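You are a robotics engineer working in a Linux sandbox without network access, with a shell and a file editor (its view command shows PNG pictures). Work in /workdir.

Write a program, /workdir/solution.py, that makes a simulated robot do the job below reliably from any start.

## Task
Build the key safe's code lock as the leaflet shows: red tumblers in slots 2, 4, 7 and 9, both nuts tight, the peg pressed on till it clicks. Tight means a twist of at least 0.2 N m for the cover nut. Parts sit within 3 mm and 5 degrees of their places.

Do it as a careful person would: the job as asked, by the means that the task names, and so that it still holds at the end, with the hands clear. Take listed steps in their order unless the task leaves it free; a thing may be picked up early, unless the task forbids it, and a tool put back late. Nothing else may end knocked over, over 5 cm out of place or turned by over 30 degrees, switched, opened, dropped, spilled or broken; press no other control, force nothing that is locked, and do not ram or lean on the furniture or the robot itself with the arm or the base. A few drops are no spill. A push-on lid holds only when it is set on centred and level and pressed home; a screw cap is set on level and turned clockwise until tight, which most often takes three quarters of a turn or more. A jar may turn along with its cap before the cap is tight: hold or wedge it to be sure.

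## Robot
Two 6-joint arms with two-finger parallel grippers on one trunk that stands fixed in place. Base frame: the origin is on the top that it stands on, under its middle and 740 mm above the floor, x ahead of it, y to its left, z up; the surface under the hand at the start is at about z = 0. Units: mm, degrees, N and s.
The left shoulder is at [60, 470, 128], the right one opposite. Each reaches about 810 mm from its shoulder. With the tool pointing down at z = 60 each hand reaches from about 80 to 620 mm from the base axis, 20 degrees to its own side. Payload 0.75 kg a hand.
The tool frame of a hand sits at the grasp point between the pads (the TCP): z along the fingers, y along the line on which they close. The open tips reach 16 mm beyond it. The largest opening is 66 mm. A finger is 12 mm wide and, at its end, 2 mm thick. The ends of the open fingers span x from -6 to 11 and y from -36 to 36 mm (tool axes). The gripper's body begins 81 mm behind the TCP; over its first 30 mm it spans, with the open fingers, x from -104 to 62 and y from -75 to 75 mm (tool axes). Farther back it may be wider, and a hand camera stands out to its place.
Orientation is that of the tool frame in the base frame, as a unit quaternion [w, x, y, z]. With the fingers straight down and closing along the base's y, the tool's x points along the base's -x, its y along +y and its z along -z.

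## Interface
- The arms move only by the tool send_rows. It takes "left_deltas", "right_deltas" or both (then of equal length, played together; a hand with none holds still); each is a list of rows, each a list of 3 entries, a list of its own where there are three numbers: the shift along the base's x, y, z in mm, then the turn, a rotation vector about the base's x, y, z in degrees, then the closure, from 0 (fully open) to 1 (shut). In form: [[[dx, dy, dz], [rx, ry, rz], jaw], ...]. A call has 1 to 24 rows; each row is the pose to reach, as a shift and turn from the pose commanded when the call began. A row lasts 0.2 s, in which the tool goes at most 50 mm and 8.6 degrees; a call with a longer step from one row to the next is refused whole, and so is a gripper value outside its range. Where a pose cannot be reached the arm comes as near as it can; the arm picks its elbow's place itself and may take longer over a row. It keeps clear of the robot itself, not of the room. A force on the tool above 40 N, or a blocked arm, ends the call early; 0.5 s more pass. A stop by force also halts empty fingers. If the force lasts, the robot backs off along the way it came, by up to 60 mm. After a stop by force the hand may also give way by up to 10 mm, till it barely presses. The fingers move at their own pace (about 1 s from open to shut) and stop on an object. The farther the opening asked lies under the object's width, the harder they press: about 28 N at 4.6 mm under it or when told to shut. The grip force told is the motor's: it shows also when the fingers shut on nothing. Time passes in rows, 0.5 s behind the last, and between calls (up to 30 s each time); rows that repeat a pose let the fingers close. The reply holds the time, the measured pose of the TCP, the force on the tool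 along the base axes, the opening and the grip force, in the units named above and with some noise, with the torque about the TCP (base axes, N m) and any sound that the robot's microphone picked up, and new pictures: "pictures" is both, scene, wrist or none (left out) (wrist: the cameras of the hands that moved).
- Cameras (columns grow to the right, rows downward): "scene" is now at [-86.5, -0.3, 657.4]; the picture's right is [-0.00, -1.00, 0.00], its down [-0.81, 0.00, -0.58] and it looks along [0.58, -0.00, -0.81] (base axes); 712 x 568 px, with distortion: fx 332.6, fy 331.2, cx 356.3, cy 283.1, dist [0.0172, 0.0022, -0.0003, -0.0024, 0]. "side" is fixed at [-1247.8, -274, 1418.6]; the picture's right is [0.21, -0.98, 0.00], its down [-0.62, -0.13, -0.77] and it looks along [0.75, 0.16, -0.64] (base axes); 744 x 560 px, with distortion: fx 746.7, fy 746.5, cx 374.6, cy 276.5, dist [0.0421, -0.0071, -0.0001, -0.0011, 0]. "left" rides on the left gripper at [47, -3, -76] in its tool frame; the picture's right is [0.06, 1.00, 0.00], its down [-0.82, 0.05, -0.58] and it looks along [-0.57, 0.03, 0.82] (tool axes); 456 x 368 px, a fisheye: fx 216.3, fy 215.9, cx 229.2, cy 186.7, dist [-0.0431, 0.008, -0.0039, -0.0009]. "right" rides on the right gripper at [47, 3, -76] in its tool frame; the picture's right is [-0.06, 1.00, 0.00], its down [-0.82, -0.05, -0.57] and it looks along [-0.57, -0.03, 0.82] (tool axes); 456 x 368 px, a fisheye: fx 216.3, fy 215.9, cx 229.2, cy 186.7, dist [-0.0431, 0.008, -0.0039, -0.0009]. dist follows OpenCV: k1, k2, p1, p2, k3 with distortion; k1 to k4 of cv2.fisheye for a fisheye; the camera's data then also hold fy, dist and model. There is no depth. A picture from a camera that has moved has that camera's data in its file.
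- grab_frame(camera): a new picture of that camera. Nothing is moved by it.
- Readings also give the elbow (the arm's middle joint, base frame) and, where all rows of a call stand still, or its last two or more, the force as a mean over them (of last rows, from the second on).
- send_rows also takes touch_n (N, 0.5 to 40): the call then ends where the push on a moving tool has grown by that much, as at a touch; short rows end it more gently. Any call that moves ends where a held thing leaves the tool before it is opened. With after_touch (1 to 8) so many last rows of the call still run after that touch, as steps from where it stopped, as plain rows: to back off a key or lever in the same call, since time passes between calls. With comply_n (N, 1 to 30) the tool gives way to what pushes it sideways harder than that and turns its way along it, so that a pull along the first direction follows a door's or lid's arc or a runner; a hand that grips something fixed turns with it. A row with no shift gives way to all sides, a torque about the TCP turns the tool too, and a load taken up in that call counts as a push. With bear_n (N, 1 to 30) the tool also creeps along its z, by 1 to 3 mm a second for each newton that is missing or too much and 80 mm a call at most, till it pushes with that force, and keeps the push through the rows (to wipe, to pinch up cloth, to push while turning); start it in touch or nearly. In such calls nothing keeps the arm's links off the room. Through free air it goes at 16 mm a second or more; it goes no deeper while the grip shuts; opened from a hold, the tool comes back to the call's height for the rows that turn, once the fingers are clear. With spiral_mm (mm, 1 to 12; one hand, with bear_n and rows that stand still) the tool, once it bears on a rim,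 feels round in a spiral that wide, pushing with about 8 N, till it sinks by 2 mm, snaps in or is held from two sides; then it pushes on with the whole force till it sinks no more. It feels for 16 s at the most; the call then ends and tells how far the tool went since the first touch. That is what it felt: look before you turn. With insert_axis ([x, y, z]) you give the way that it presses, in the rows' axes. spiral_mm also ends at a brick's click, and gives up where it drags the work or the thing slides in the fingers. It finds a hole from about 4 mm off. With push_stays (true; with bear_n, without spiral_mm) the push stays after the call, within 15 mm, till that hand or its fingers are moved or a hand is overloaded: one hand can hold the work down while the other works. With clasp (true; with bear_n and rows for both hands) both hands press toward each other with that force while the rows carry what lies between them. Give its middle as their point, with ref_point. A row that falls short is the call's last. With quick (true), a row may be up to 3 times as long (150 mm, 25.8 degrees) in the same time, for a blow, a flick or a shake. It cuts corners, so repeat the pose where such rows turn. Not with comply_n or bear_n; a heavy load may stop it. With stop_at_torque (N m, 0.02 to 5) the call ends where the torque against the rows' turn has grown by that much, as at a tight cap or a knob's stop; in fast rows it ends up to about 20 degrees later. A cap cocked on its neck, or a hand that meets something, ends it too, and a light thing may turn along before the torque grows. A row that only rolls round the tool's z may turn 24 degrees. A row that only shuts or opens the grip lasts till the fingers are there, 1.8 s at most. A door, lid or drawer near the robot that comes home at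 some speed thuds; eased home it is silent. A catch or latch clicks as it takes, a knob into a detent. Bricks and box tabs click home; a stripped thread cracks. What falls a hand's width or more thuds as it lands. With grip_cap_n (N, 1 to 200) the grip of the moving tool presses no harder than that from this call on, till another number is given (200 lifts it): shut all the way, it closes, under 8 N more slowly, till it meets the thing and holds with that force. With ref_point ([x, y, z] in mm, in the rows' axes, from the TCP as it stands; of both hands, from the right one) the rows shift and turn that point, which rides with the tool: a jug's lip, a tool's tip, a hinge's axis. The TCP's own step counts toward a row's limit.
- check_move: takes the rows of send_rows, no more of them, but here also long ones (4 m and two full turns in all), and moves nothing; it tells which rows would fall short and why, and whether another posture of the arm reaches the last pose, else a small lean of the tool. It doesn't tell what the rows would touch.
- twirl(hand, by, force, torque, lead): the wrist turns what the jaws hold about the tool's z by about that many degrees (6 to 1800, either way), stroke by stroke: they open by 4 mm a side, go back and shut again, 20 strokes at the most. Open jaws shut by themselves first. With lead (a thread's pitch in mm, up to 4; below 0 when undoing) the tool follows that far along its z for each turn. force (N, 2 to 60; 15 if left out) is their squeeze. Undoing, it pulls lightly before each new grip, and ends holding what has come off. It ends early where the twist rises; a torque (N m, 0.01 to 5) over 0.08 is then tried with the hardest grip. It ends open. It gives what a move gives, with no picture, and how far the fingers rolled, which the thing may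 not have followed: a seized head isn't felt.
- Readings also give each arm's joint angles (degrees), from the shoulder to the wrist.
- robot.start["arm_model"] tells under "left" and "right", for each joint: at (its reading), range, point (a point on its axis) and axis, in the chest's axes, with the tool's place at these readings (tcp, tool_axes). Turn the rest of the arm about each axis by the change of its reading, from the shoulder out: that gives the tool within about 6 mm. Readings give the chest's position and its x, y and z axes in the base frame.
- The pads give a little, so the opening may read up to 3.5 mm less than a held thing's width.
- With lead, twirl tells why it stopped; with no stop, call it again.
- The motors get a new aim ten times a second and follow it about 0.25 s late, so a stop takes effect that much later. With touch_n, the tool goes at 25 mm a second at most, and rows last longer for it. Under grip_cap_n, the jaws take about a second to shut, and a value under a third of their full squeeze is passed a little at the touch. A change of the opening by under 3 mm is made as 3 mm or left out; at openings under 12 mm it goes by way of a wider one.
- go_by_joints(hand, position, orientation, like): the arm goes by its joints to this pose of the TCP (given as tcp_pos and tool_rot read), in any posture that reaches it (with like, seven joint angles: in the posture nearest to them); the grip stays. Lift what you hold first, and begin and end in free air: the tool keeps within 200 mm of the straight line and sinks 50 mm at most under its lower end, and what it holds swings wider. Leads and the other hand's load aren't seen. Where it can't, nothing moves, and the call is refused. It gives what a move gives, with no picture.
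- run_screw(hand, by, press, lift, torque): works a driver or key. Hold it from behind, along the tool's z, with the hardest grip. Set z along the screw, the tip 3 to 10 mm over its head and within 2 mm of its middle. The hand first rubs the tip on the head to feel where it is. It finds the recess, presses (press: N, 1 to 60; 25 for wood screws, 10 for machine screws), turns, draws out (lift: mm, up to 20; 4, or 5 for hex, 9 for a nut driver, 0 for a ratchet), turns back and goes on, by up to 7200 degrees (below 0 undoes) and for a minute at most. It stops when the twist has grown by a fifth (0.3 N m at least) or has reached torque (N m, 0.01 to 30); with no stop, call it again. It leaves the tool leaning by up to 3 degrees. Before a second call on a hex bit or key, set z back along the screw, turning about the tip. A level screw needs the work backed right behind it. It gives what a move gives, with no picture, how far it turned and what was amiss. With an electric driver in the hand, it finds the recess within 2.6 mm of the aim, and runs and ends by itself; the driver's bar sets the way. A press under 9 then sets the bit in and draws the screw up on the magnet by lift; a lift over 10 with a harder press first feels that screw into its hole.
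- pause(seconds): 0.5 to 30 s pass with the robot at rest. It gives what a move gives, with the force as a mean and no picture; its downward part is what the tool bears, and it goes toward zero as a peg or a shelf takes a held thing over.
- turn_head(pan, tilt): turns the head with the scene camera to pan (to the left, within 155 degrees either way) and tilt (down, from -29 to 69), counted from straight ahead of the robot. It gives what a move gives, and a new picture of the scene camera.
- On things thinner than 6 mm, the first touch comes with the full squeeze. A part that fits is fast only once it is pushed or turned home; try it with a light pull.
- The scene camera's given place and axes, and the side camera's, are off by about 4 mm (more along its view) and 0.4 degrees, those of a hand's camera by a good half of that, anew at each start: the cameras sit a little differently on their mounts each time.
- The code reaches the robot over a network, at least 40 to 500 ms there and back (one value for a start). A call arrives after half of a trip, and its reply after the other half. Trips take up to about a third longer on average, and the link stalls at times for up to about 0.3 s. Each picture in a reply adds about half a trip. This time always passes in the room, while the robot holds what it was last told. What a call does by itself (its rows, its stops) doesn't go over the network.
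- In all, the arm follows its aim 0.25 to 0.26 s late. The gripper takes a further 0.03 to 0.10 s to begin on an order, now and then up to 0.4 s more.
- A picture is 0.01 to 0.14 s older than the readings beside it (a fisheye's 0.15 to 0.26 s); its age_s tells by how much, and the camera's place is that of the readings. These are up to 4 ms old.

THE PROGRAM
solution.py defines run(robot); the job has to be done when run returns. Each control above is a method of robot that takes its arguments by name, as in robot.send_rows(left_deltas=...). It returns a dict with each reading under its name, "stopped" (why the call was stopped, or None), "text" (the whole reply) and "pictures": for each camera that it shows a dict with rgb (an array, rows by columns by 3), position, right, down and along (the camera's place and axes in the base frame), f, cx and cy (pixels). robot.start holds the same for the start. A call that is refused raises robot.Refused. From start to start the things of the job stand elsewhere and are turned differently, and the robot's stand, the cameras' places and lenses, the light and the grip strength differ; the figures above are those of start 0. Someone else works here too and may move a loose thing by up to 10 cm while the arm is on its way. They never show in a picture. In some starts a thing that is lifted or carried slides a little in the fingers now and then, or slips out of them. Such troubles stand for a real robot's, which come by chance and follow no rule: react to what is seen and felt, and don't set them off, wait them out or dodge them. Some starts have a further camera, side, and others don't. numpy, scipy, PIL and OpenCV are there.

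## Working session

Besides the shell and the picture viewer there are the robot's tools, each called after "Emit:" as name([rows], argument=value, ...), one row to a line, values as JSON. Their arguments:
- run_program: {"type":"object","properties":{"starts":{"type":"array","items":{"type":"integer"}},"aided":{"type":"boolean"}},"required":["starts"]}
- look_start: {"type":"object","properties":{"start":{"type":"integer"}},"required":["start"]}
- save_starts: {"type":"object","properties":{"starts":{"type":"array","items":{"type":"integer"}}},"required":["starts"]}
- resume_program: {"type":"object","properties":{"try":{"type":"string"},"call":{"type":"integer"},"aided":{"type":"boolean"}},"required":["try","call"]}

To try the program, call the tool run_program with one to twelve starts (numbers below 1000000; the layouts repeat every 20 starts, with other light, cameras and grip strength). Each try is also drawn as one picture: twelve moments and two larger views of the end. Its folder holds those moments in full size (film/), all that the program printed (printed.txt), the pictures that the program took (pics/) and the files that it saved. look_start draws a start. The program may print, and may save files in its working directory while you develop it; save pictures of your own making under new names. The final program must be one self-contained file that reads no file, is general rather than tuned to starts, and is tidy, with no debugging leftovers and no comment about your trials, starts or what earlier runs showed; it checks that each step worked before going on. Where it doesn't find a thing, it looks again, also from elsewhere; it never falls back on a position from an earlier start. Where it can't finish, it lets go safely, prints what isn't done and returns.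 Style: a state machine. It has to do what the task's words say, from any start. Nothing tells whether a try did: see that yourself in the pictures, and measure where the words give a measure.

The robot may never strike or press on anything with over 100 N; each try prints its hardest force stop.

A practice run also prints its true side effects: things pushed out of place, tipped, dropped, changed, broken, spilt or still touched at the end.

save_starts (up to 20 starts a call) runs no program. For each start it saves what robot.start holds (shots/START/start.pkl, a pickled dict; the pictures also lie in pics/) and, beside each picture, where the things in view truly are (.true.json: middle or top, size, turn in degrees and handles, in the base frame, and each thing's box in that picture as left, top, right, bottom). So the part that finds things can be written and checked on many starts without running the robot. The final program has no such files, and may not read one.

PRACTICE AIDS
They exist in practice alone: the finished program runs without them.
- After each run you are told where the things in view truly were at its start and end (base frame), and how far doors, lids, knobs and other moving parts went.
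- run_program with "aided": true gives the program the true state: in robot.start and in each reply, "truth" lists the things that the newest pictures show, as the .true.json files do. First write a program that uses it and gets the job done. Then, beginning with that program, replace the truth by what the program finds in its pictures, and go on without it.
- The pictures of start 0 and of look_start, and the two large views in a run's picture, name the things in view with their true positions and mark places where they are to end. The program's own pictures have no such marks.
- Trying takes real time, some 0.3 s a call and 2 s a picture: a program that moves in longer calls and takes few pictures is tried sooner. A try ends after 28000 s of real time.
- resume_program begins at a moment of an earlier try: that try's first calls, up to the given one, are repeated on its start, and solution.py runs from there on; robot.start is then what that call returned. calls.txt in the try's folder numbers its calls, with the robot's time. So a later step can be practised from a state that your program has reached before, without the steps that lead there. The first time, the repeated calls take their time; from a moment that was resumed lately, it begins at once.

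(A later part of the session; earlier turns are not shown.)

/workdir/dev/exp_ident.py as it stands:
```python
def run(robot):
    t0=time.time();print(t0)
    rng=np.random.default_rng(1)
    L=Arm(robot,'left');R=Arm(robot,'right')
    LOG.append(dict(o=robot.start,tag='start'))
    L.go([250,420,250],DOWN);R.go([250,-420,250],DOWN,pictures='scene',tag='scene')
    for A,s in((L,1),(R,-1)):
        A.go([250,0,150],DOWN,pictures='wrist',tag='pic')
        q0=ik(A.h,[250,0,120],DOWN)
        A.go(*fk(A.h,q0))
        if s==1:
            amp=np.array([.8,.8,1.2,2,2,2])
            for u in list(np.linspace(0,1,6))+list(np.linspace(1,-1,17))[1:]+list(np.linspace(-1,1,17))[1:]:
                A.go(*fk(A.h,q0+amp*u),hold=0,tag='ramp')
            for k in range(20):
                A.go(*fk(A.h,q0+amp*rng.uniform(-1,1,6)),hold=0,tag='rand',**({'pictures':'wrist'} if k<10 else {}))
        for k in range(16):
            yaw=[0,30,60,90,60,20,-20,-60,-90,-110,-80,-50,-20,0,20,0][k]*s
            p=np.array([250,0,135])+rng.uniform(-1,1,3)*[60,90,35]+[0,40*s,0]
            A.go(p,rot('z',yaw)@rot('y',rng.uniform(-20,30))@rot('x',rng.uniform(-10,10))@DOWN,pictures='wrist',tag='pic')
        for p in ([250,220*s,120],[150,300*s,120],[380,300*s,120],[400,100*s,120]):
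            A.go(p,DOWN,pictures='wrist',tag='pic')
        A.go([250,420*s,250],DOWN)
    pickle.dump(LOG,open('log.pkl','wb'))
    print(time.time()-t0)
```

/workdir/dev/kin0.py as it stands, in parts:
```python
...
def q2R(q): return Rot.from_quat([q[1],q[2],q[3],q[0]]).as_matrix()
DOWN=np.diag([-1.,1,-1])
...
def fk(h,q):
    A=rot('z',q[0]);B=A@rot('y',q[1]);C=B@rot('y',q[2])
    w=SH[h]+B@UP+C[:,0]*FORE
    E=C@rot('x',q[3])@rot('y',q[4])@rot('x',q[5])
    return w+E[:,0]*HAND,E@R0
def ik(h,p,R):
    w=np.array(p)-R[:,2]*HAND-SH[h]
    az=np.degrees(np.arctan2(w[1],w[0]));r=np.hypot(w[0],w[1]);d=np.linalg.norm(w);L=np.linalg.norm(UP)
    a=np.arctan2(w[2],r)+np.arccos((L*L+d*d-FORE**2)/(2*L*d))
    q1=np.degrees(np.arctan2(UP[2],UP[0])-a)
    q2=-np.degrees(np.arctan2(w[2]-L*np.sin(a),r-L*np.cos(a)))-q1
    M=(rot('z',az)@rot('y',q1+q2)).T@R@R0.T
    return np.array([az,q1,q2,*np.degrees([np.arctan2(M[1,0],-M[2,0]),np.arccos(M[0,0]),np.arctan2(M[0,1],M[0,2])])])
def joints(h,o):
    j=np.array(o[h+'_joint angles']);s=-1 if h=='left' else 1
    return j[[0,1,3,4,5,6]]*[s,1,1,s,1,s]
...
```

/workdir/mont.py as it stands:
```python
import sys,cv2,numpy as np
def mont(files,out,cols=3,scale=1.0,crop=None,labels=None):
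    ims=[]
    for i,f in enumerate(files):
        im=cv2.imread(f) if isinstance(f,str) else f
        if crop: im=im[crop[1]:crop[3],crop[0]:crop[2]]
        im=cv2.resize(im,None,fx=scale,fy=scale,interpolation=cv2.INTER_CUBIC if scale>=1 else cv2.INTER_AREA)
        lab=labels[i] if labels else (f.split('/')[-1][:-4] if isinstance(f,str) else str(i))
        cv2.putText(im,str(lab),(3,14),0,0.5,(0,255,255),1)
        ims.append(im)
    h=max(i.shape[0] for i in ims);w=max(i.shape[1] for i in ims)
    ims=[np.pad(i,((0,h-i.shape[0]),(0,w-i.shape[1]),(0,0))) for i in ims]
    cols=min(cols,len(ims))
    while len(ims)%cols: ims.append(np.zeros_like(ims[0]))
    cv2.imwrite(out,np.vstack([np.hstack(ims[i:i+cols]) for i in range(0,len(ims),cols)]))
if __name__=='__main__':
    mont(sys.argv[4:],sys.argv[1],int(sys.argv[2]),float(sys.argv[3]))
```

Emit:
run_program(starts=[0])

```text
start 0: the program ran to its end; ended at 47 s after 30 calls; force stops 0; side effects: none; picture: runs/004_start0/film.png
truly, at the start (base frame, mm): lock slide middle [416.0, -181.0, 24.0], turned -24.0 degrees; return spring middle [397.0, 124.0, 25.0], turned 28.0 degrees; plain tumbler middle [329.0, 371.0, 4.0], turned 177.0 degrees; code tumbler middle [342.0, 250.0, 26.0], turned 65.0 degrees; plain tumbler middle [163.0, 331.0, 26.0], turned -99.0 degrees; code tumbler middle [245.0, 275.0, 26.0], turned -170.0 degrees; plain tumbler middle [259.0, 185.0, 26.0], turned -20.0 degrees; plain tumbler middle [206.0, 121.0, 26.0], turned -105.0 degrees; code tumbler middle [274.0, 224.0, 26.0], turned 156.0 degrees; plain tumbler middle [111.0, 283.0, 7.0], turned 96.0 degrees; code tumbler middle [238.0, 141.0, 26.0], turned -153.0 degrees; plain tumbler middle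 [289.0, 342.0, 26.0], turned 131.0 degrees; lock cover middle [225.0, -235.0, 33.0], turned -90.0 degrees; cover nut middle [401.0, 56.0, 19.0], turned -105.0 degrees; cover nut middle [418.0, -287.0, 19.0], turned 5.0 degrees; key peg middle [324.0, -144.0, 21.0], turned -3.0 degrees
truly, at the end (base frame, mm): lock slide middle [416.0, -181.0, 24.0], turned -24.0 degrees; return spring middle [397.0, 124.0, 25.0], turned 28.0 degrees; plain tumbler middle [329.0, 371.0, 4.0], turned 177.0 degrees; code tumbler middle [342.0, 250.0, 26.0], turned 65.0 degrees; plain tumbler middle [163.0, 331.0, 26.0], turned -99.0 degrees; code tumbler middle [245.0, 275.0, 26.0], turned -170.0 degrees; plain tumbler middle [259.0, 185.0, 26.0], turned -20.0 degrees; plain tumbler middle [206.0, 121.0, 26.0], turned -105.0 degrees; code tumbler middle [274.0, 224.0, 26.0], turned 156.0 degrees; plain tumbler middle [111.0, 283.0, 7.0], turned 96.0 degrees; code tumbler middle [238.0, 141.0, 26.0], turned -153.0 degrees; plain tumbler middle [289.0, 342.0, 26.0], turned 131.0 degrees; lock cover middle [225.0, -235.0, 33.0], turned -90.0 degrees; cover nut middle [401.0, 56.0, 19.0], turned -105.0 degrees; cover nut middle [418.0, -287.0, 19.0], turned 5.0 degrees; key peg middle [324.0, -144.0, 21.0], turned -3.0 degrees
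-60 260 [189.4, 245.8, 103.7] [59.2, -13.1, 0.0, 128.9, 1.0, 64.6, -1.0] [3.0, -6.5, 0.4]
-60 245 [182.0, 257.9, 103.1] [59.3, -15.9, 0.0, 131.6, 1.0, 64.6, -1.1] [3.2, -5.5, 0.1]
-60 230 [174.6, 270.2, 104.1] [59.4, -19.0, 0.0, 134.1, 1.0, 65.0, -1.1] [2.1, -6.6, -0.4]
   >> the left upper arm leant on something, up to 21 N
-60 215 [167.0, 283.5, 103.6] [59.3, -22.0, 0.0, 136.7, 1.0, 65.5, -1.1] [3.2, -6.1, -0.1]
   >> the left upper arm leant on something, up to 23 N
-80 260 [104.4, 214.5, 103.1] [79.4, -13.1, 0.0, 129.0, 1.0, 64.3, -0.9] [0.9, -6.8, 0.6]
-80 245 [101.5, 228.9, 103.9] [79.5, -16.2, 0.0, 131.7, 1.0, 64.5, -0.9] [0.6, -6.3, 0.5]
-80 230 [98.6, 243.5, 103.6] [79.5, -19.1, 0.0, 134.3, 1.0, 64.7, -0.9] [-0.3, -6.9, -0.2]
   >> the left upper arm leant on something, up to 46 N | stopped in row 3 (left hand): the arm was blocked (upper arm on something outside); the commanded pose is now the measured one
-80 215 [96.2, 259.2, 99.7] [79.3, -21.2, 0.0, 136.8, 1.2, 65.4, -1.1] [2.1, -5.6, -0.5]
   >> the left upper arm leant on something, up to 17 N
-20 260 [303.0, 377.3, 98.8] [21.0, -12.4, 0.0, 129.2, -0.2, 63.5, 0.3] [7.5, -3.2, 0.2]
-20 245 [290.1, 382.0, 99.2] [21.1, -15.2, 0.0, 131.8, -0.2, 63.6, 0.3] [5.9, -2.9, 0.7]
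-20 230 [276.1, 387.1, 100.0] [21.1, -18.3, 0.0, 134.4, -0.2, 64.0, 0.4] [5.3, -3.0, -0.5]
-20 215 [262.1, 392.5, 100.4] [21.2, -21.4, 0.0, 136.9, -0.2, 64.6, 0.4] [5.6, -1.5, -1.6]
-20 200 [247.8, 397.7, 100.9] [21.2, -24.9, 0.0, 139.4, -0.2, 65.3, 0.5] [6.0, -1.7, 0.6]
-20 185 [233.7, 402.8, 101.4] [21.3, -28.3, 0.0, 141.7, -0.2, 66.5, 0.6] [4.7, -2.5, 1.1]
-20 170 [219.0, 408.1, 101.3] [21.4, -31.8, 0.0, 144.0, -0.2, 67.6, 0.7] [5.6, -1.8, 1.4]
-20 155 [206.0, 413.0, 101.7] [21.5, -35.3, 0.0, 146.0, -0.2, 69.1, 0.8] [3.3, -1.6, 1.6]
-20 140 [191.9, 418.6, 102.1] [21.5, -39.3, 0.0, 148.0, -0.2, 71.0, 1.0] [4.0, -2.3, 1.3]
   >> the left upper arm leant on something, up to 7 N
-20 125 [178.0, 424.3, 100.7] [21.5, -42.7, 0.0, 149.9, -0.2, 73.0, 1.1] [9.6, -2.1, -0.9]
   >> the left upper arm leant on something, up to 8 N
```

```bash
cd /workdir; python3 - <<'EOF'
import glob,cv2
from mont import mont
f=sorted(glob.glob('runs/004_start0/pics/*_side.png'))[1:];g=sorted(glob.glob('runs/004_start0/pics/*_scene.png'))[1:]
mont([cv2.resize(cv2.imread(x)[150:420,110:380],None,fx=2,fy=2) for x in f]+[cv2.resize(cv2.imread(x)[208:568,0:360],None,fx=1.5,fy=1.5) for x in g],'tmp/a.png',3,1)
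im=cv2.imread('tmp/a.png');cv2.imwrite('tmp/a.png',(255*(im/255.)**.6).astype('uint8'))
EOF
```

```text
(no output)
```

View /workdir/tmp/a.png

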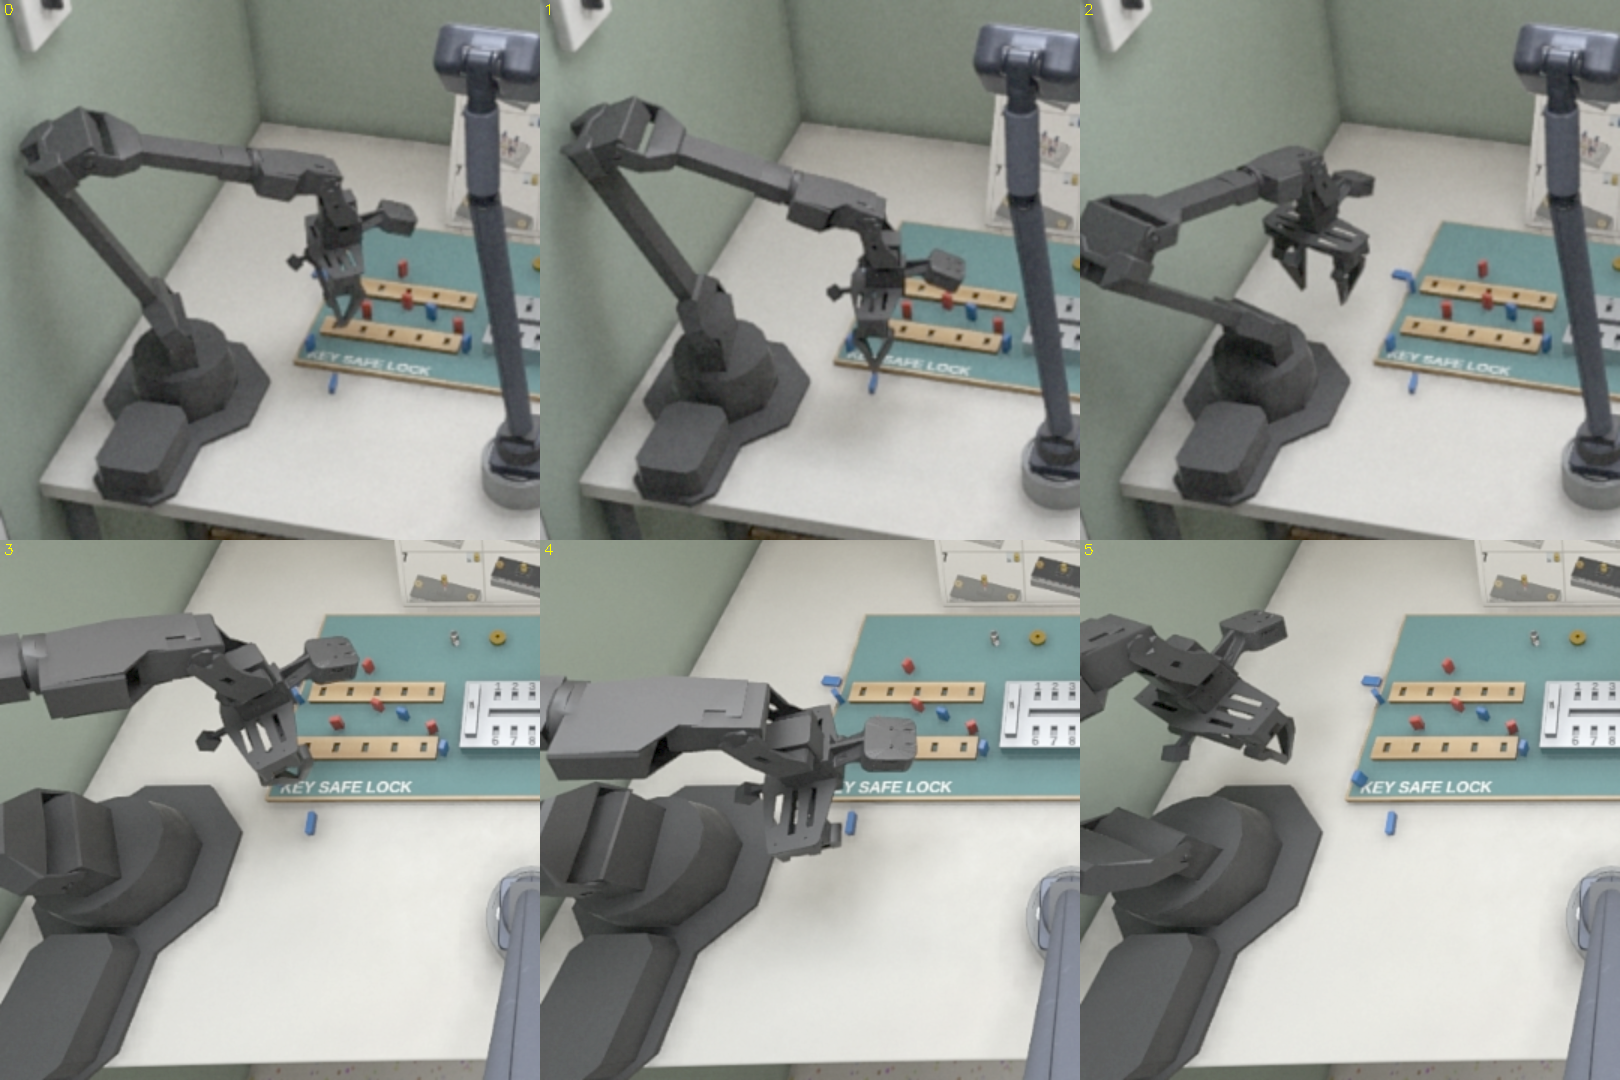

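```bash
cd /workdir; sed -i 's/\[150,300\*s,120\]/[150,200*s,120]/' dev/exp_ident.py; cat dev/kin0.py dev/exp_ident.py > solution.py
```

```text
(no output)
```

Emit:
run_program(starts=[0,1,2,4], aided=true)

```text
start 0: the program ran to its end; ended at 183 s after 104 calls; force stops 0; side effects: none; picture: runs/005_start0/film.png
truly, at the start (base frame, mm): lock slide middle [416.0, -181.0, 24.0], turned -24.0 degrees; return spring middle [397.0, 124.0, 25.0], turned 28.0 degrees; plain tumbler middle [329.0, 371.0, 4.0], turned 177.0 degrees; code tumbler middle [342.0, 250.0, 26.0], turned 65.0 degrees; plain tumbler middle [163.0, 331.0, 26.0], turned -99.0 degrees; code tumbler middle [245.0, 275.0, 26.0], turned -170.0 degrees; plain tumbler middle [259.0, 185.0, 26.0], turned -20.0 degrees; plain tumbler middle [206.0, 121.0, 26.0], turned -105.0 degrees; code tumbler middle [274.0, 224.0, 26.0], turned 156.0 degrees; plain tumbler middle [111.0, 283.0, 7.0], turned 96.0 degrees; code tumbler middle [238.0, 141.0, 26.0], turned -153.0 degrees; plain tumbler middle [289.0, 342.0, 26.0], turned 131.0 degrees; lock cover middle [225.0, -235.0, 33.0], turned -90.0 degrees; cover nut middle [401.0, 56.0, 19.0], turned -105.0 degrees; cover nut middle [418.0, -287.0, 19.0], turned 5.0 degrees; key peg middle [324.0, -144.0, 21.0], turned -3.0 degrees
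truly, at the end (base frame, mm): lock slide middle [416.0, -181.0, 24.0], turned -24.0 degrees; return spring middle [397.0, 124.0, 25.0], turned 28.0 degrees; plain tumbler middle [329.0, 371.0, 4.0], turned 177.0 degrees; code tumbler middle [342.0, 250.0, 26.0], turned 65.0 degrees; plain tumbler middle [163.0, 331.0, 26.0], turned -99.0 degrees; code tumbler middle [245.0, 275.0, 26.0], turned -170.0 degrees; plain tumbler middle [259.0, 185.0, 26.0], turned -20.0 degrees; plain tumbler middle [206.0, 121.0, 26.0], turned -105.0 degrees; code tumbler middle [274.0, 224.0, 26.0], turned 156.0 degrees; plain tumbler middle [111.0, 283.0, 7.0], turned 96.0 degrees; code tumbler middle [238.0, 141.0, 26.0], turned -153.0 degrees; plain tumbler middle [289.0, 342.0, 26.0], turned 131.0 degrees; lock cover middle [225.0, -235.0, 33.0], turned -90.0 degrees; cover nut middle [401.0, 56.0, 19.0], turned -105.0 degrees; cover nut middle [418.0, -287.0, 19.0], turned 5.0 degrees; key peg middle [324.0, -144.0, 21.0], turned -3.0 degrees
1798964300.0390134
solution.py:19: RuntimeWarning: invalid value encountered in arccos
  a=np.arctan2(w[2],r)+np.arccos((L*L+d*d-FORE**2)/(2*L*d))
skip [250.45635402 -46.98989211 134.5500092 ] [-65.60952894          nan          nan          nan          nan
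          nan]
skip [285.58553326  -9.11422588 159.15161641] [66.47343166         nan         nan         nan         nan         nan]
156.24898600578308

start 1: the program ran to its end; ended at 150 s after 104 calls; force stops 0; side effects: none; picture: runs/005_start1/film.png
truly, at the start (base frame, mm): lock slide middle [382.0, 150.0, 24.0], turned 126.0 degrees; return spring middle [340.0, -45.0, 25.0], turned 21.0 degrees; plain tumbler middle [288.0, 382.0, 4.0], turned -82.0 degrees; code tumbler middle [423.0, 257.0, 26.0], turned 51.0 degrees; plain tumbler middle [199.0, 375.0, 4.0], turned -9.0 degrees; code tumbler middle [111.0, 170.0, 14.0], turned -52.0 degrees; plain tumbler middle [270.0, 272.0, 26.0], turned 91.0 degrees; plain tumbler middle [153.0, 255.0, 26.0], turned -63.0 degrees; code tumbler middle [348.0, 341.0, 26.0], turned -142.0 degrees; plain tumbler middle [146.0, 85.0, 26.0], turned -72.0 degrees; code tumbler middle [124.0, 1.0, 7.0], turned 80.0 degrees; plain tumbler middle [264.0, 303.0, 26.0], turned -88.0 degrees; lock cover middle [225.0, -235.0, 33.0], turned -90.0 degrees; cover nut middle [351.0, 72.0, 19.0], turned 105.0 degrees; cover nut middle [314.0, -276.0, 19.0], turned -16.0 degrees; key peg middle [362.0, -267.0, 21.0], turned 1.0 degrees
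truly, at the end (base frame, mm): lock slide middle [382.0, 150.0, 24.0], turned 126.0 degrees; return spring middle [340.0, -45.0, 25.0], turned 21.0 degrees; plain tumbler middle [288.0, 382.0, 4.0], turned -82.0 degrees; code tumbler middle [423.0, 257.0, 26.0], turned 51.0 degrees; plain tumbler middle [199.0, 375.0, 4.0], turned -9.0 degrees; code tumbler middle [111.0, 170.0, 14.0], turned -52.0 degrees; plain tumbler middle [270.0, 272.0, 26.0], turned 91.0 degrees; plain tumbler middle [153.0, 255.0, 26.0], turned -63.0 degrees; code tumbler middle [348.0, 341.0, 26.0], turned -142.0 degrees; plain tumbler middle [146.0, 85.0, 26.0], turned -72.0 degrees; code tumbler middle [124.0, 1.0, 7.0], turned 80.0 degrees; plain tumbler middle [264.0, 303.0, 26.0], turned -88.0 degrees; lock cover middle [225.0, -235.0, 33.0], turned -90.0 degrees; cover nut middle [351.0, 72.0, 19.0], turned 105.0 degrees; cover nut middle [314.0, -276.0, 19.0], turned -16.0 degrees; key peg middle [362.0, -267.0, 21.0], turned 1.0 degrees
1798964298.837373
solution.py:19: RuntimeWarning: invalid value encountered in arccos
  a=np.arctan2(w[2],r)+np.arccos((L*L+d*d-FORE**2)/(2*L*d))
skip [250.45635402 -46.98989211 134.5500092 ] [-65.60952894          nan          nan          nan          nan
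          nan]
   >> the right upper arm leant on something, up to 30 N
skip [285.58553326  -9.11422588 159.15161641] [66.47343166         nan         nan         nan         nan         nan]
179.72749614715576

start 2: the program ran to its end; ended at 145 s after 104 calls; force stops 0; side effects: none; picture: runs/005_start2/film.png
truly, at the start (base frame, mm): lock slide middle [441.0, -54.0, 24.0], turned 72.0 degrees; return spring middle [373.0, 162.0, 25.0], turned -113.0 degrees; plain tumbler middle [259.0, 267.0, 26.0], turned -180.0 degrees; code tumbler middle [397.0, 239.0, 26.0], turned -178.0 degrees; plain tumbler middle [191.0, 344.0, 26.0], turned 134.0 degrees; code tumbler middle [142.0, 125.0, 26.0], turned 51.0 degrees; plain tumbler middle [324.0, 152.0, 26.0], turned -85.0 degrees; plain tumbler middle [173.0, 13.0, 26.0], turned -75.0 degrees; code tumbler middle [360.0, 227.0, 26.0], turned 21.0 degrees; plain tumbler middle [202.0, 119.0, 26.0], turned -4.0 degrees; code tumbler middle [162.0, 272.0, 26.0], turned -51.0 degrees; plain tumbler middle [348.0, 273.0, 26.0], turned 68.0 degrees; lock cover middle [225.0, -235.0, 33.0], turned -90.0 degrees; cover nut middle [336.0, 39.0, 19.0], turned 106.0 degrees; cover nut middle [390.0, -272.0, 19.0], turned -97.0 degrees; key peg middle [303.0, -125.0, 21.0], turned 2.0 degrees
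truly, at the end (base frame, mm): lock slide middle [441.0, -54.0, 24.0], turned 72.0 degrees; return spring middle [373.0, 162.0, 25.0], turned -113.0 degrees; plain tumbler middle [259.0, 267.0, 26.0], turned -180.0 degrees; code tumbler middle [397.0, 239.0, 26.0], turned -178.0 degrees; plain tumbler middle [191.0, 344.0, 26.0], turned 134.0 degrees; code tumbler middle [142.0, 125.0, 26.0], turned 51.0 degrees; plain tumbler middle [324.0, 152.0, 26.0], turned -85.0 degrees; plain tumbler middle [173.0, 13.0, 26.0], turned -75.0 degrees; code tumbler middle [360.0, 227.0, 26.0], turned 21.0 degrees; plain tumbler middle [202.0, 119.0, 26.0], turned -4.0 degrees; code tumbler middle [162.0, 272.0, 26.0], turned -51.0 degrees; plain tumbler middle [348.0, 273.0, 26.0], turned 68.0 degrees; lock cover middle [225.0, -235.0, 33.0], turned -90.0 degrees; cover nut middle [336.0, 39.0, 19.0], turned 106.0 degrees; cover nut middle [390.0, -272.0, 19.0], turned -97.0 degrees; key peg middle [303.0, -125.0, 21.0], turned 2.0 degrees
1798964299.289665
solution.py:19: RuntimeWarning: invalid value encountered in arccos
  a=np.arctan2(w[2],r)+np.arccos((L*L+d*d-FORE**2)/(2*L*d))
skip [250.45635402 -46.98989211 134.5500092 ] [-65.60952894          nan          nan          nan          nan
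          nan]
skip [285.58553326  -9.11422588 159.15161641] [66.47343166         nan         nan         nan         nan         nan]
130.2123727798462

start 4: the program ran to its end; ended at 143 s after 104 calls; force stops 0; side effects: none; picture: runs/005_start4/film.png
truly, at the start (base frame, mm): lock slide middle [298.0, -10.0, 24.0], turned -95.0 degrees; return spring middle [358.0, -178.0, 25.0], turned -21.0 degrees; plain tumbler middle [297.0, 308.0, 26.0], turned -54.0 degrees; code tumbler middle [217.0, 154.0, 26.0], turned 136.0 degrees; plain tumbler middle [77.0, 31.0, 14.0], turned 20.0 degrees; code tumbler middle [93.0, 197.0, 26.0], turned 117.0 degrees; plain tumbler middle [354.0, 258.0, 26.0], turned 24.0 degrees; plain tumbler middle [100.0, 162.0, 26.0], turned 143.0 degrees; code tumbler middle [300.0, 276.0, 26.0], turned 13.0 degrees; plain tumbler middle [81.0, 103.0, 14.0], turned 171.0 degrees; code tumbler middle [131.0, 96.0, 26.0], turned 143.0 degrees; plain tumbler middle [274.0, 221.0, 26.0], turned -85.0 degrees; lock cover middle [175.0, -235.0, 33.0], turned -90.0 degrees; cover nut middle [338.0, -8.0, 19.0], turned 29.0 degrees; cover nut middle [253.0, -339.0, 19.0], turned 29.0 degrees; key peg middle [348.0, -225.0, 21.0], turned -57.0 degrees
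truly, at the end (base frame, mm): lock slide middle [298.0, -10.0, 24.0], turned -95.0 degrees; return spring middle [358.0, -178.0, 25.0], turned -21.0 degrees; plain tumbler middle [297.0, 308.0, 26.0], turned -54.0 degrees; code tumbler middle [217.0, 154.0, 26.0], turned 136.0 degrees; plain tumbler middle [77.0, 31.0, 14.0], turned 20.0 degrees; code tumbler middle [93.0, 197.0, 26.0], turned 117.0 degrees; plain tumbler middle [354.0, 258.0, 26.0], turned 24.0 degrees; plain tumbler middle [100.0, 162.0, 26.0], turned 143.0 degrees; code tumbler middle [300.0, 276.0, 26.0], turned 13.0 degrees; plain tumbler middle [81.0, 103.0, 14.0], turned 171.0 degrees; code tumbler middle [131.0, 96.0, 26.0], turned 143.0 degrees; plain tumbler middle [274.0, 221.0, 26.0], turned -85.0 degrees; lock cover middle [175.0, -235.0, 33.0], turned -90.0 degrees; cover nut middle [338.0, -8.0, 19.0], turned 29.0 degrees; cover nut middle [253.0, -339.0, 19.0], turned 29.0 degrees; key peg middle [348.0, -225.0, 21.0], turned -57.0 degrees
1798964299.8108048
solution.py:19: RuntimeWarning: invalid value encountered in arccos
  a=np.arctan2(w[2],r)+np.arccos((L*L+d*d-FORE**2)/(2*L*d))
skip [250.45635402 -46.98989211 134.5500092 ] [-65.60952894          nan          nan          nan          nan
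          nan]
skip [285.58553326  -9.11422588 159.15161641] [66.47343166         nan         nan         nan         nan         nan]
128.58686590194702
```

```bash
cd /workdir; python3 -c "import matplotlib; print(matplotlib.__version__)"; python3 -c "import mujoco"; python3 -c "import torch"; python3 -c "import sklearn"; which gcc; cat > tmp/an.py <<'EOF'
import sys; sys.path.insert(0,'dev')
from kin0 import *
np.set_printoptions(precision=2,suppress=True,linewidth=160)
for s in (0,1,2,4):
    LOG=pickle.load(open(f'runs/005_start{s}/log.pkl','rb'))
    print('start',s)
    res=[];E=[]
    for e in LOG[1:]:
        o=e['o'];h=e['h']
        if 'leant' in o['text']: print(e['p'],o['right_joint angles'])
        q=joints(h,o);p,R=fk(h,q)
        res.append(np.r_[np.array(o[h+'_tcp_pos'])-p,Rot.from_matrix(q2R(o[h+'_tool_rot'])@R.T).as_rotvec(degrees=True)])
        qm=ik(h,o[h+'_tcp_pos'],q2R(o[h+'_tool_rot']));qc=ik(h,e['p'],e['R'])
        q0=ik(h,[250,0,120],DOWN)
        if s==0 and e['tag'] in('ramp','rand'): print(e['tag'],qc-q0,qm-q0,qc-qm,o[h+'_contact_force'])
        if e['tag']=='ramp': E.append(qc-qm)
    print(np.mean(res,0),np.std(res,0));print(np.min(E,0),np.max(E,0))
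EOF
python3 tmp/an.py
```

```text
start 0
ramp [ 0.  0. -0. -0.  0.  0.] [-0.05 -0.56  0.56  0.38 -0.27 -0.09] [ 0.05  0.56 -0.56 -0.38  0.27  0.09] [1.8, -0.2, 2.5]
ramp [0.16 0.16 0.24 0.4  0.4  0.4 ] [-0.01 -0.46  0.76  0.66 -0.2   0.03] [ 0.17  0.62 -0.52 -0.26  0.6   0.37] [-0.8, -1.0, 1.7]
ramp [0.32 0.32 0.48 0.8  0.8  0.8 ] [-0.04 -0.34  1.43  1.29  0.25  0.15] [ 0.36  0.66 -0.95 -0.49  0.55  0.65] [-2.2, 3.5, 0.9]
ramp [0.48 0.48 0.72 1.2  1.2  1.2 ] [-0.02 -0.19  1.45  1.73  0.51  0.47] [ 0.5   0.67 -0.73 -0.53  0.69  0.73] [0.6, -1.4, 2.8]
ramp [0.64 0.64 0.96 1.6  1.6  1.6 ] [ 0.31 -0.05  1.82  1.73  0.87  1.14] [ 0.33  0.69 -0.86 -0.13  0.73  0.46] [0.3, -2.6, 3.6]
ramp [0.8 0.8 1.2 2.  2.  2. ] [0.39 0.11 2.23 2.36 1.41 1.73] [ 0.41  0.69 -1.03 -0.36  0.59  0.27] [-3.2, 5.1, 0.5]
ramp [0.7  0.7  1.05 1.75 1.75 1.75] [0.4  0.16 2.28 2.36 1.29 1.73] [ 0.3   0.54 -1.23 -0.61  0.46  0.02] [-3.2, 6.4, 0.5]
ramp [0.6 0.6 0.9 1.5 1.5 1.5] [0.4  0.09 2.4  2.13 0.73 1.51] [ 0.2   0.51 -1.5  -0.63  0.77 -0.01] [-1.0, 2.3, 0.2]
ramp [0.5  0.5  0.75 1.25 1.25 1.25] [0.41 0.13 2.38 1.92 0.55 1.32] [ 0.09  0.37 -1.63 -0.67  0.7  -0.07] [-2.3, 7.8, -1.0]
ramp [0.4 0.4 0.6 1.  1.  1. ] [0.42 0.09 1.84 1.54 0.54 1.04] [-0.02  0.31 -1.24 -0.54  0.46 -0.04] [-0.6, 4.8, -1.0]
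ramp [0.3  0.3  0.45 0.75 0.75 0.75] [0.41 0.16 1.47 1.29 0.56 0.6 ] [-0.11  0.14 -1.02 -0.54  0.19  0.15] [-2.6, 7.6, -2.4]
ramp [0.2 0.2 0.3 0.5 0.5 0.5] [0.39 0.22 1.01 0.9  0.63 0.64] [-0.19 -0.02 -0.71 -0.4  -0.13 -0.14] [-2.4, 8.5, -1.3]
ramp [0.1  0.1  0.15 0.25 0.25 0.25] [ 0.18  0.15  1.14  0.54 -0.27  0.34] [-0.08 -0.05 -0.99 -0.29  0.52 -0.09] [0.7, -1.0, 0.6]
ramp [ 0.  0. -0. -0.  0.  0.] [0.16 0.21 0.76 0.54 0.04 0.1 ] [-0.16 -0.21 -0.76 -0.54 -0.04 -0.1 ] [-1.1, 4.2, -2.0]
ramp [-0.1  -0.1  -0.15 -0.25 -0.25 -0.25] [-0.08  0.12  0.81  0.39 -0.59 -0.36] [-0.02 -0.22 -0.96 -0.64  0.34  0.11] [0.8, 0.0, -1.3]
ramp [-0.2 -0.2 -0.3 -0.5 -0.5 -0.5] [-0.12  0.22  0.67  0.04 -0.78 -0.47] [-0.08 -0.42 -0.97 -0.54  0.28 -0.03] [-0.2, 3.5, -2.0]
ramp [-0.3  -0.3  -0.45 -0.75 -0.75 -0.75] [-0.4   0.19  0.37 -0.17 -0.99 -1.07] [ 0.1  -0.49 -0.82 -0.58  0.24  0.32] [1.5, -3.2, -0.6]
ramp [-0.4 -0.4 -0.6 -1.  -1.  -1. ] [-0.39  0.14  0.52 -0.38 -1.62 -1.03] [-0.01 -0.54 -1.12 -0.62  0.62  0.03] [1.9, -5.4, -0.3]
ramp [-0.5  -0.5  -0.75 -1.25 -1.25 -1.25] [-0.43  0.15  0.32 -0.74 -1.41 -1.37] [-0.07 -0.65 -1.07 -0.51  0.16  0.12] [0.2, 2.9, -3.3]
ramp [-0.6 -0.6 -0.9 -1.5 -1.5 -1.5] [-0.52  0.18  0.1  -0.81 -2.06 -1.56] [-0.08 -0.78 -1.   -0.69  0.56  0.06] [2.8, -7.9, -1.6]
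ramp [-0.7  -0.7  -1.05 -1.75 -1.75 -1.75] [-0.6   0.13  0.12 -1.25 -2.23 -1.7 ] [-0.1  -0.83 -1.17 -0.5   0.48 -0.05] [3.2, -6.3, -2.3]
ramp [-0.8 -0.8 -1.2 -2.  -2.  -2. ] [-0.77  0.13  0.06 -1.33 -2.39 -2.09] [-0.03 -0.93 -1.26 -0.67  0.39  0.09] [0.8, -0.3, -3.8]
ramp [-0.7  -0.7  -1.05 -1.75 -1.75 -1.75] [-0.77 -0.04  0.17 -1.34 -2.7  -2.2 ] [ 0.07 -0.66 -1.22 -0.41  0.95  0.45] [3.9, -9.9, 0.0]
ramp [-0.6 -0.6 -0.9 -1.5 -1.5 -1.5] [-0.82  0.01 -0.01 -0.92 -2.11 -2.19] [ 0.22 -0.61 -0.89 -0.58  0.61  0.69] [1.6, -1.7, -2.0]
ramp [-0.5  -0.5  -0.75 -1.25 -1.25 -1.25] [-0.75 -0.    0.06 -0.8  -1.84 -2.03] [ 0.25 -0.5  -0.81 -0.45  0.59  0.78] [0.6, -1.8, -2.1]
ramp [-0.4 -0.4 -0.6 -1.  -1.  -1. ] [-0.67  0.06 -0.06 -0.79 -1.41 -1.49] [ 0.27 -0.46 -0.54 -0.21  0.41  0.49] [1.5, -6.1, -0.2]
ramp [-0.3  -0.3  -0.45 -0.75 -0.75 -0.75] [-0.68 -0.13  0.25 -0.28 -1.48 -1.34] [ 0.38 -0.17 -0.7  -0.47  0.73  0.59] [2.6, -7.8, 2.2]
ramp [-0.2 -0.2 -0.3 -0.5 -0.5 -0.5] [-0.58 -0.04  0.51 -0.29 -1.22 -1.12] [ 0.38 -0.16 -0.81 -0.21  0.72  0.62] [3.0, -6.9, 0.9]
ramp [-0.1  -0.1  -0.15 -0.25 -0.25 -0.25] [-0.58 -0.07  0.85  0.2  -1.23 -0.83] [ 0.48 -0.03 -1.   -0.45  0.98  0.58] [1.4, -6.0, 0.5]
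ramp [ 0.  0. -0. -0.  0.  0.] [-0.42  0.01  0.75  0.34 -0.53 -0.69] [ 0.42 -0.01 -0.75 -0.34  0.53  0.69] [0.5, -3.2, -0.5]
ramp [0.1  0.1  0.15 0.25 0.25 0.25] [-0.25 -0.06  0.93  0.24 -0.6  -0.16] [ 0.35  0.16 -0.78  0.01  0.85  0.41] [1.1, -6.2, 2.1]
ramp [0.2 0.2 0.3 0.5 0.5 0.5] [-0.16 -0.01  0.76  0.56  0.01 -0.22] [ 0.36  0.21 -0.46 -0.06  0.49  0.72] [0.7, -2.1, 1.0]
ramp [0.3  0.3  0.45 0.75 0.75 0.75] [-0.   -0.1   1.13  0.84  0.1   0.24] [ 0.3   0.4  -0.68 -0.09  0.65  0.51] [0.3, -4.2, 2.0]
ramp [0.4 0.4 0.6 1.  1.  1. ] [-0.06 -0.01  1.37  1.17  0.27  0.38] [ 0.46  0.41 -0.77 -0.17  0.73  0.62] [-0.9, -1.2, 1.0]
ramp [0.5  0.5  0.75 1.25 1.25 1.25] [ 0.15 -0.02  1.52  1.35  0.54  0.8 ] [ 0.35  0.52 -0.77 -0.1   0.71  0.45] [-0.6, -0.9, 1.6]
ramp [0.6 0.6 0.9 1.5 1.5 1.5] [0.16 0.06 1.55 1.92 1.2  1.09] [ 0.44  0.54 -0.65 -0.42  0.3   0.41] [-2.8, 3.8, -0.5]
ramp [0.7  0.7  1.05 1.75 1.75 1.75] [ 0.25 -0.03  1.89  2.19  0.96  1.15] [ 0.45  0.73 -0.84 -0.44  0.79  0.6 ] [-0.1, -2.0, 2.9]
ramp [0.8 0.8 1.2 2.  2.  2. ] [0.42 0.17 1.8  2.2  1.46 1.2 ] [ 0.38  0.63 -0.6  -0.2   0.54  0.8 ] [0.2, -0.3, 1.7]
rand [ 0.02  0.72 -0.85  1.79 -0.75 -0.31] [ 0.23  0.08  0.89  2.25 -1.26  0.06] [-0.21  0.64 -1.74 -0.46  0.51 -0.37] [-2.9, 10.4, -2.0]
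rand [ 0.52 -0.15  0.12 -1.89  1.01  0.15] [ 0.19  0.2   0.54 -1.19  0.6  -0.02] [ 0.33 -0.35 -0.42 -0.7   0.41  0.18] [3.6, -7.1, 0.5]
rand [-0.27  0.46 -0.47 -0.19 -1.46 -0.39] [-0.13  0.24  0.48 -0.04 -1.44 -0.47] [-0.14  0.22 -0.96 -0.14 -0.02  0.08] [-2.5, 8.4, -0.9]
rand [-0.47 -0.38  0.6  -0.88 -0.06  1.92] [-0.3   0.2   1.2  -0.51 -0.82  1.36] [-0.17 -0.58 -0.59 -0.37  0.76  0.56] [5.1, -10.8, 0.0]
rand [ 0.74  0.36  0.1  -0.89 -1.36  1.88] [ 0.39  0.24  1.2  -0.56 -1.57  1.61] [ 0.35  0.12 -1.1  -0.33  0.21  0.27] [-1.6, 3.7, -0.8]
rand [ 0.03 -0.61  0.3   1.11  0.45  1.67] [0.29 0.24 1.17 1.25 0.05 1.52] [-0.27 -0.85 -0.88 -0.14  0.4   0.15] [1.8, -3.5, -2.4]
rand [-0.74  0.05 -0.1  -1.75  0.57  1.41] [-0.7   0.11  1.44 -1.08 -0.24  1.49] [-0.04 -0.07 -1.54 -0.67  0.81 -0.08] [0.8, -1.4, -2.5]
rand [ 0.15 -0.38  0.82  0.04  0.04  1.01] [-0.19  0.24  1.28  0.23 -0.37  1.27] [ 0.34 -0.62 -0.46 -0.19  0.41 -0.26] [4.2, -10.6, 1.4]
rand [-0.56  0.51  0.44  1.15 -1.23  1.21] [-0.49  0.23  1.33  1.35 -1.62  1.28] [-0.08  0.28 -0.89 -0.2   0.38 -0.07] [0.1, -0.9, 1.1]
rand [-0.49 -0.67  0.85  1.45  1.51 -0.11] [-0.55  0.2   1.41  1.69  1.05  0.07] [ 0.05 -0.87 -0.56 -0.24  0.46 -0.18] [3.0, -4.6, -2.2]
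rand [-0.36 -0.79  0.35  0.88  1.34 -0.87] [-0.55  0.13  1.4   1.22  0.95 -0.69] [ 0.19 -0.92 -1.05 -0.34  0.4  -0.18] [0.4, -1.5, -3.9]
rand [-0.46  0.22  0.73  1.85 -1.4  -0.07] [-0.57  0.15  1.31  2.42 -1.3  -0.54] [ 0.11  0.07 -0.58 -0.57 -0.1   0.47] [-1.1, 2.9, 0.5]
rand [ 0.63 -0.12  0.21 -1.9   0.69  1.68] [ 0.21  0.06  1.45 -1.22 -0.26  1.28] [ 0.42 -0.19 -1.24 -0.68  0.95  0.4 ] [0.9, -3.5, -1.3]
rand [ 0.52  0.62  0.38 -1.02  1.07 -1.15] [ 0.25  0.07  1.43 -0.79  0.55 -0.69] [ 0.27  0.55 -1.04 -0.23  0.53 -0.47] [-1.6, 5.4, -0.1]
rand [ 0.53 -0.7   0.78 -1.34 -0.5  -0.73] [ 0.24  0.12  1.37 -0.99 -0.85 -0.89] [ 0.29 -0.82 -0.59 -0.35  0.35  0.16] [3.9, -9.5, -0.7]
rand [ 0.31 -0.51 -0.25 -1.98 -0.95 -0.32] [ 0.21  0.09  1.22 -1.18 -1.46 -0.78] [ 0.09 -0.6  -1.47 -0.8   0.51  0.46] [-0.2, 1.2, -3.7]
rand [-0.63  0.21 -0.29  0.9   0.62 -0.28] [-0.57  0.06  1.14  1.06 -0.38 -0.81] [-0.06  0.16 -1.43 -0.16  1.    0.54] [-1.0, 2.7, -1.7]
rand [ 0.59  0.21  0.74 -0.63  0.17 -1.21] [ 0.19  0.07  1.24 -0.05 -0.18 -1.29] [ 0.4   0.14 -0.49 -0.58  0.35  0.08] [2.0, -5.0, 2.5]
rand [ 0.79 -0.41 -0.58 -1.71 -0.97  1.05] [ 0.29  0.04  1.   -1.06 -1.47  0.42] [ 0.5  -0.45 -1.58 -0.65  0.5   0.63] [-0.4, -2.1, -2.0]
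rand [ 0.32 -0.59 -0.3  -0.32  0.66 -0.18] [ 0.35  0.17  0.83 -0.02 -0.13 -0.1 ] [-0.04 -0.77 -1.12 -0.3   0.79 -0.07] [3.3, -6.9, -1.8]
[ 227.52 -273.54   51.82  -46.27  -38.7     0.  ] [ 75.59 389.83  37.46  65.41  13.57   0.06]
[-0.19 -0.93 -1.63 -0.69 -0.13 -0.14] [ 0.5   0.73 -0.46  0.01  0.98  0.8 ]
start 1
[250.   0. 150.] [68.1, 30.3, 0.0, 61.0, -0.1, 88.9, 68.0]
[ 226.7  -273.59   51.5   -46.29  -38.61    0.01] [ 75.39 389.64  37.54  65.46  13.57   0.07]
[-0.22 -1.02 -1.89 -0.92  0.03 -0.13] [ 0.71  0.77 -0.3  -0.38  1.56  0.74]
start 2
[ 227.07 -273.05   52.39  -46.24  -38.65    0.  ] [ 75.58 389.98  37.5   65.45  13.57   0.07]
[-0.27 -0.92 -1.55 -0.8  -0.17 -0.34] [ 0.63  0.94 -0.41  0.    0.96  0.78]
start 4
[ 227.51 -273.59   52.22  -46.27  -38.7    -0.01] [ 75.74 389.8   37.31  65.42  13.6    0.07]
[-0.21 -0.8  -1.47 -0.79  0.12 -0.31] [ 0.56  0.92 -0.42 -0.08  1.05  0.86]Traceback (most recent call last):
  File "<string>", line 1, in <module>
    import matplotlib; print(matplotlib.__version__)
    ^^^^^^^^^^^^^^^^^
ModuleNotFoundError: No module named 'matplotlib'
Traceback (most recent call last):
  File "<string>", line 1, in <module>
    import torch
ModuleNotFoundError: No module named 'torch'
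Traceback (most recent call last):
  File "<string>", line 1, in <module>
    import sklearn
ModuleNotFoundError: No module named 'sklearn'
which: no gcc in (/usr/local/sbin:/usr/local/bin:/usr/sbin:/usr/bin:/sbin:/bin)
```

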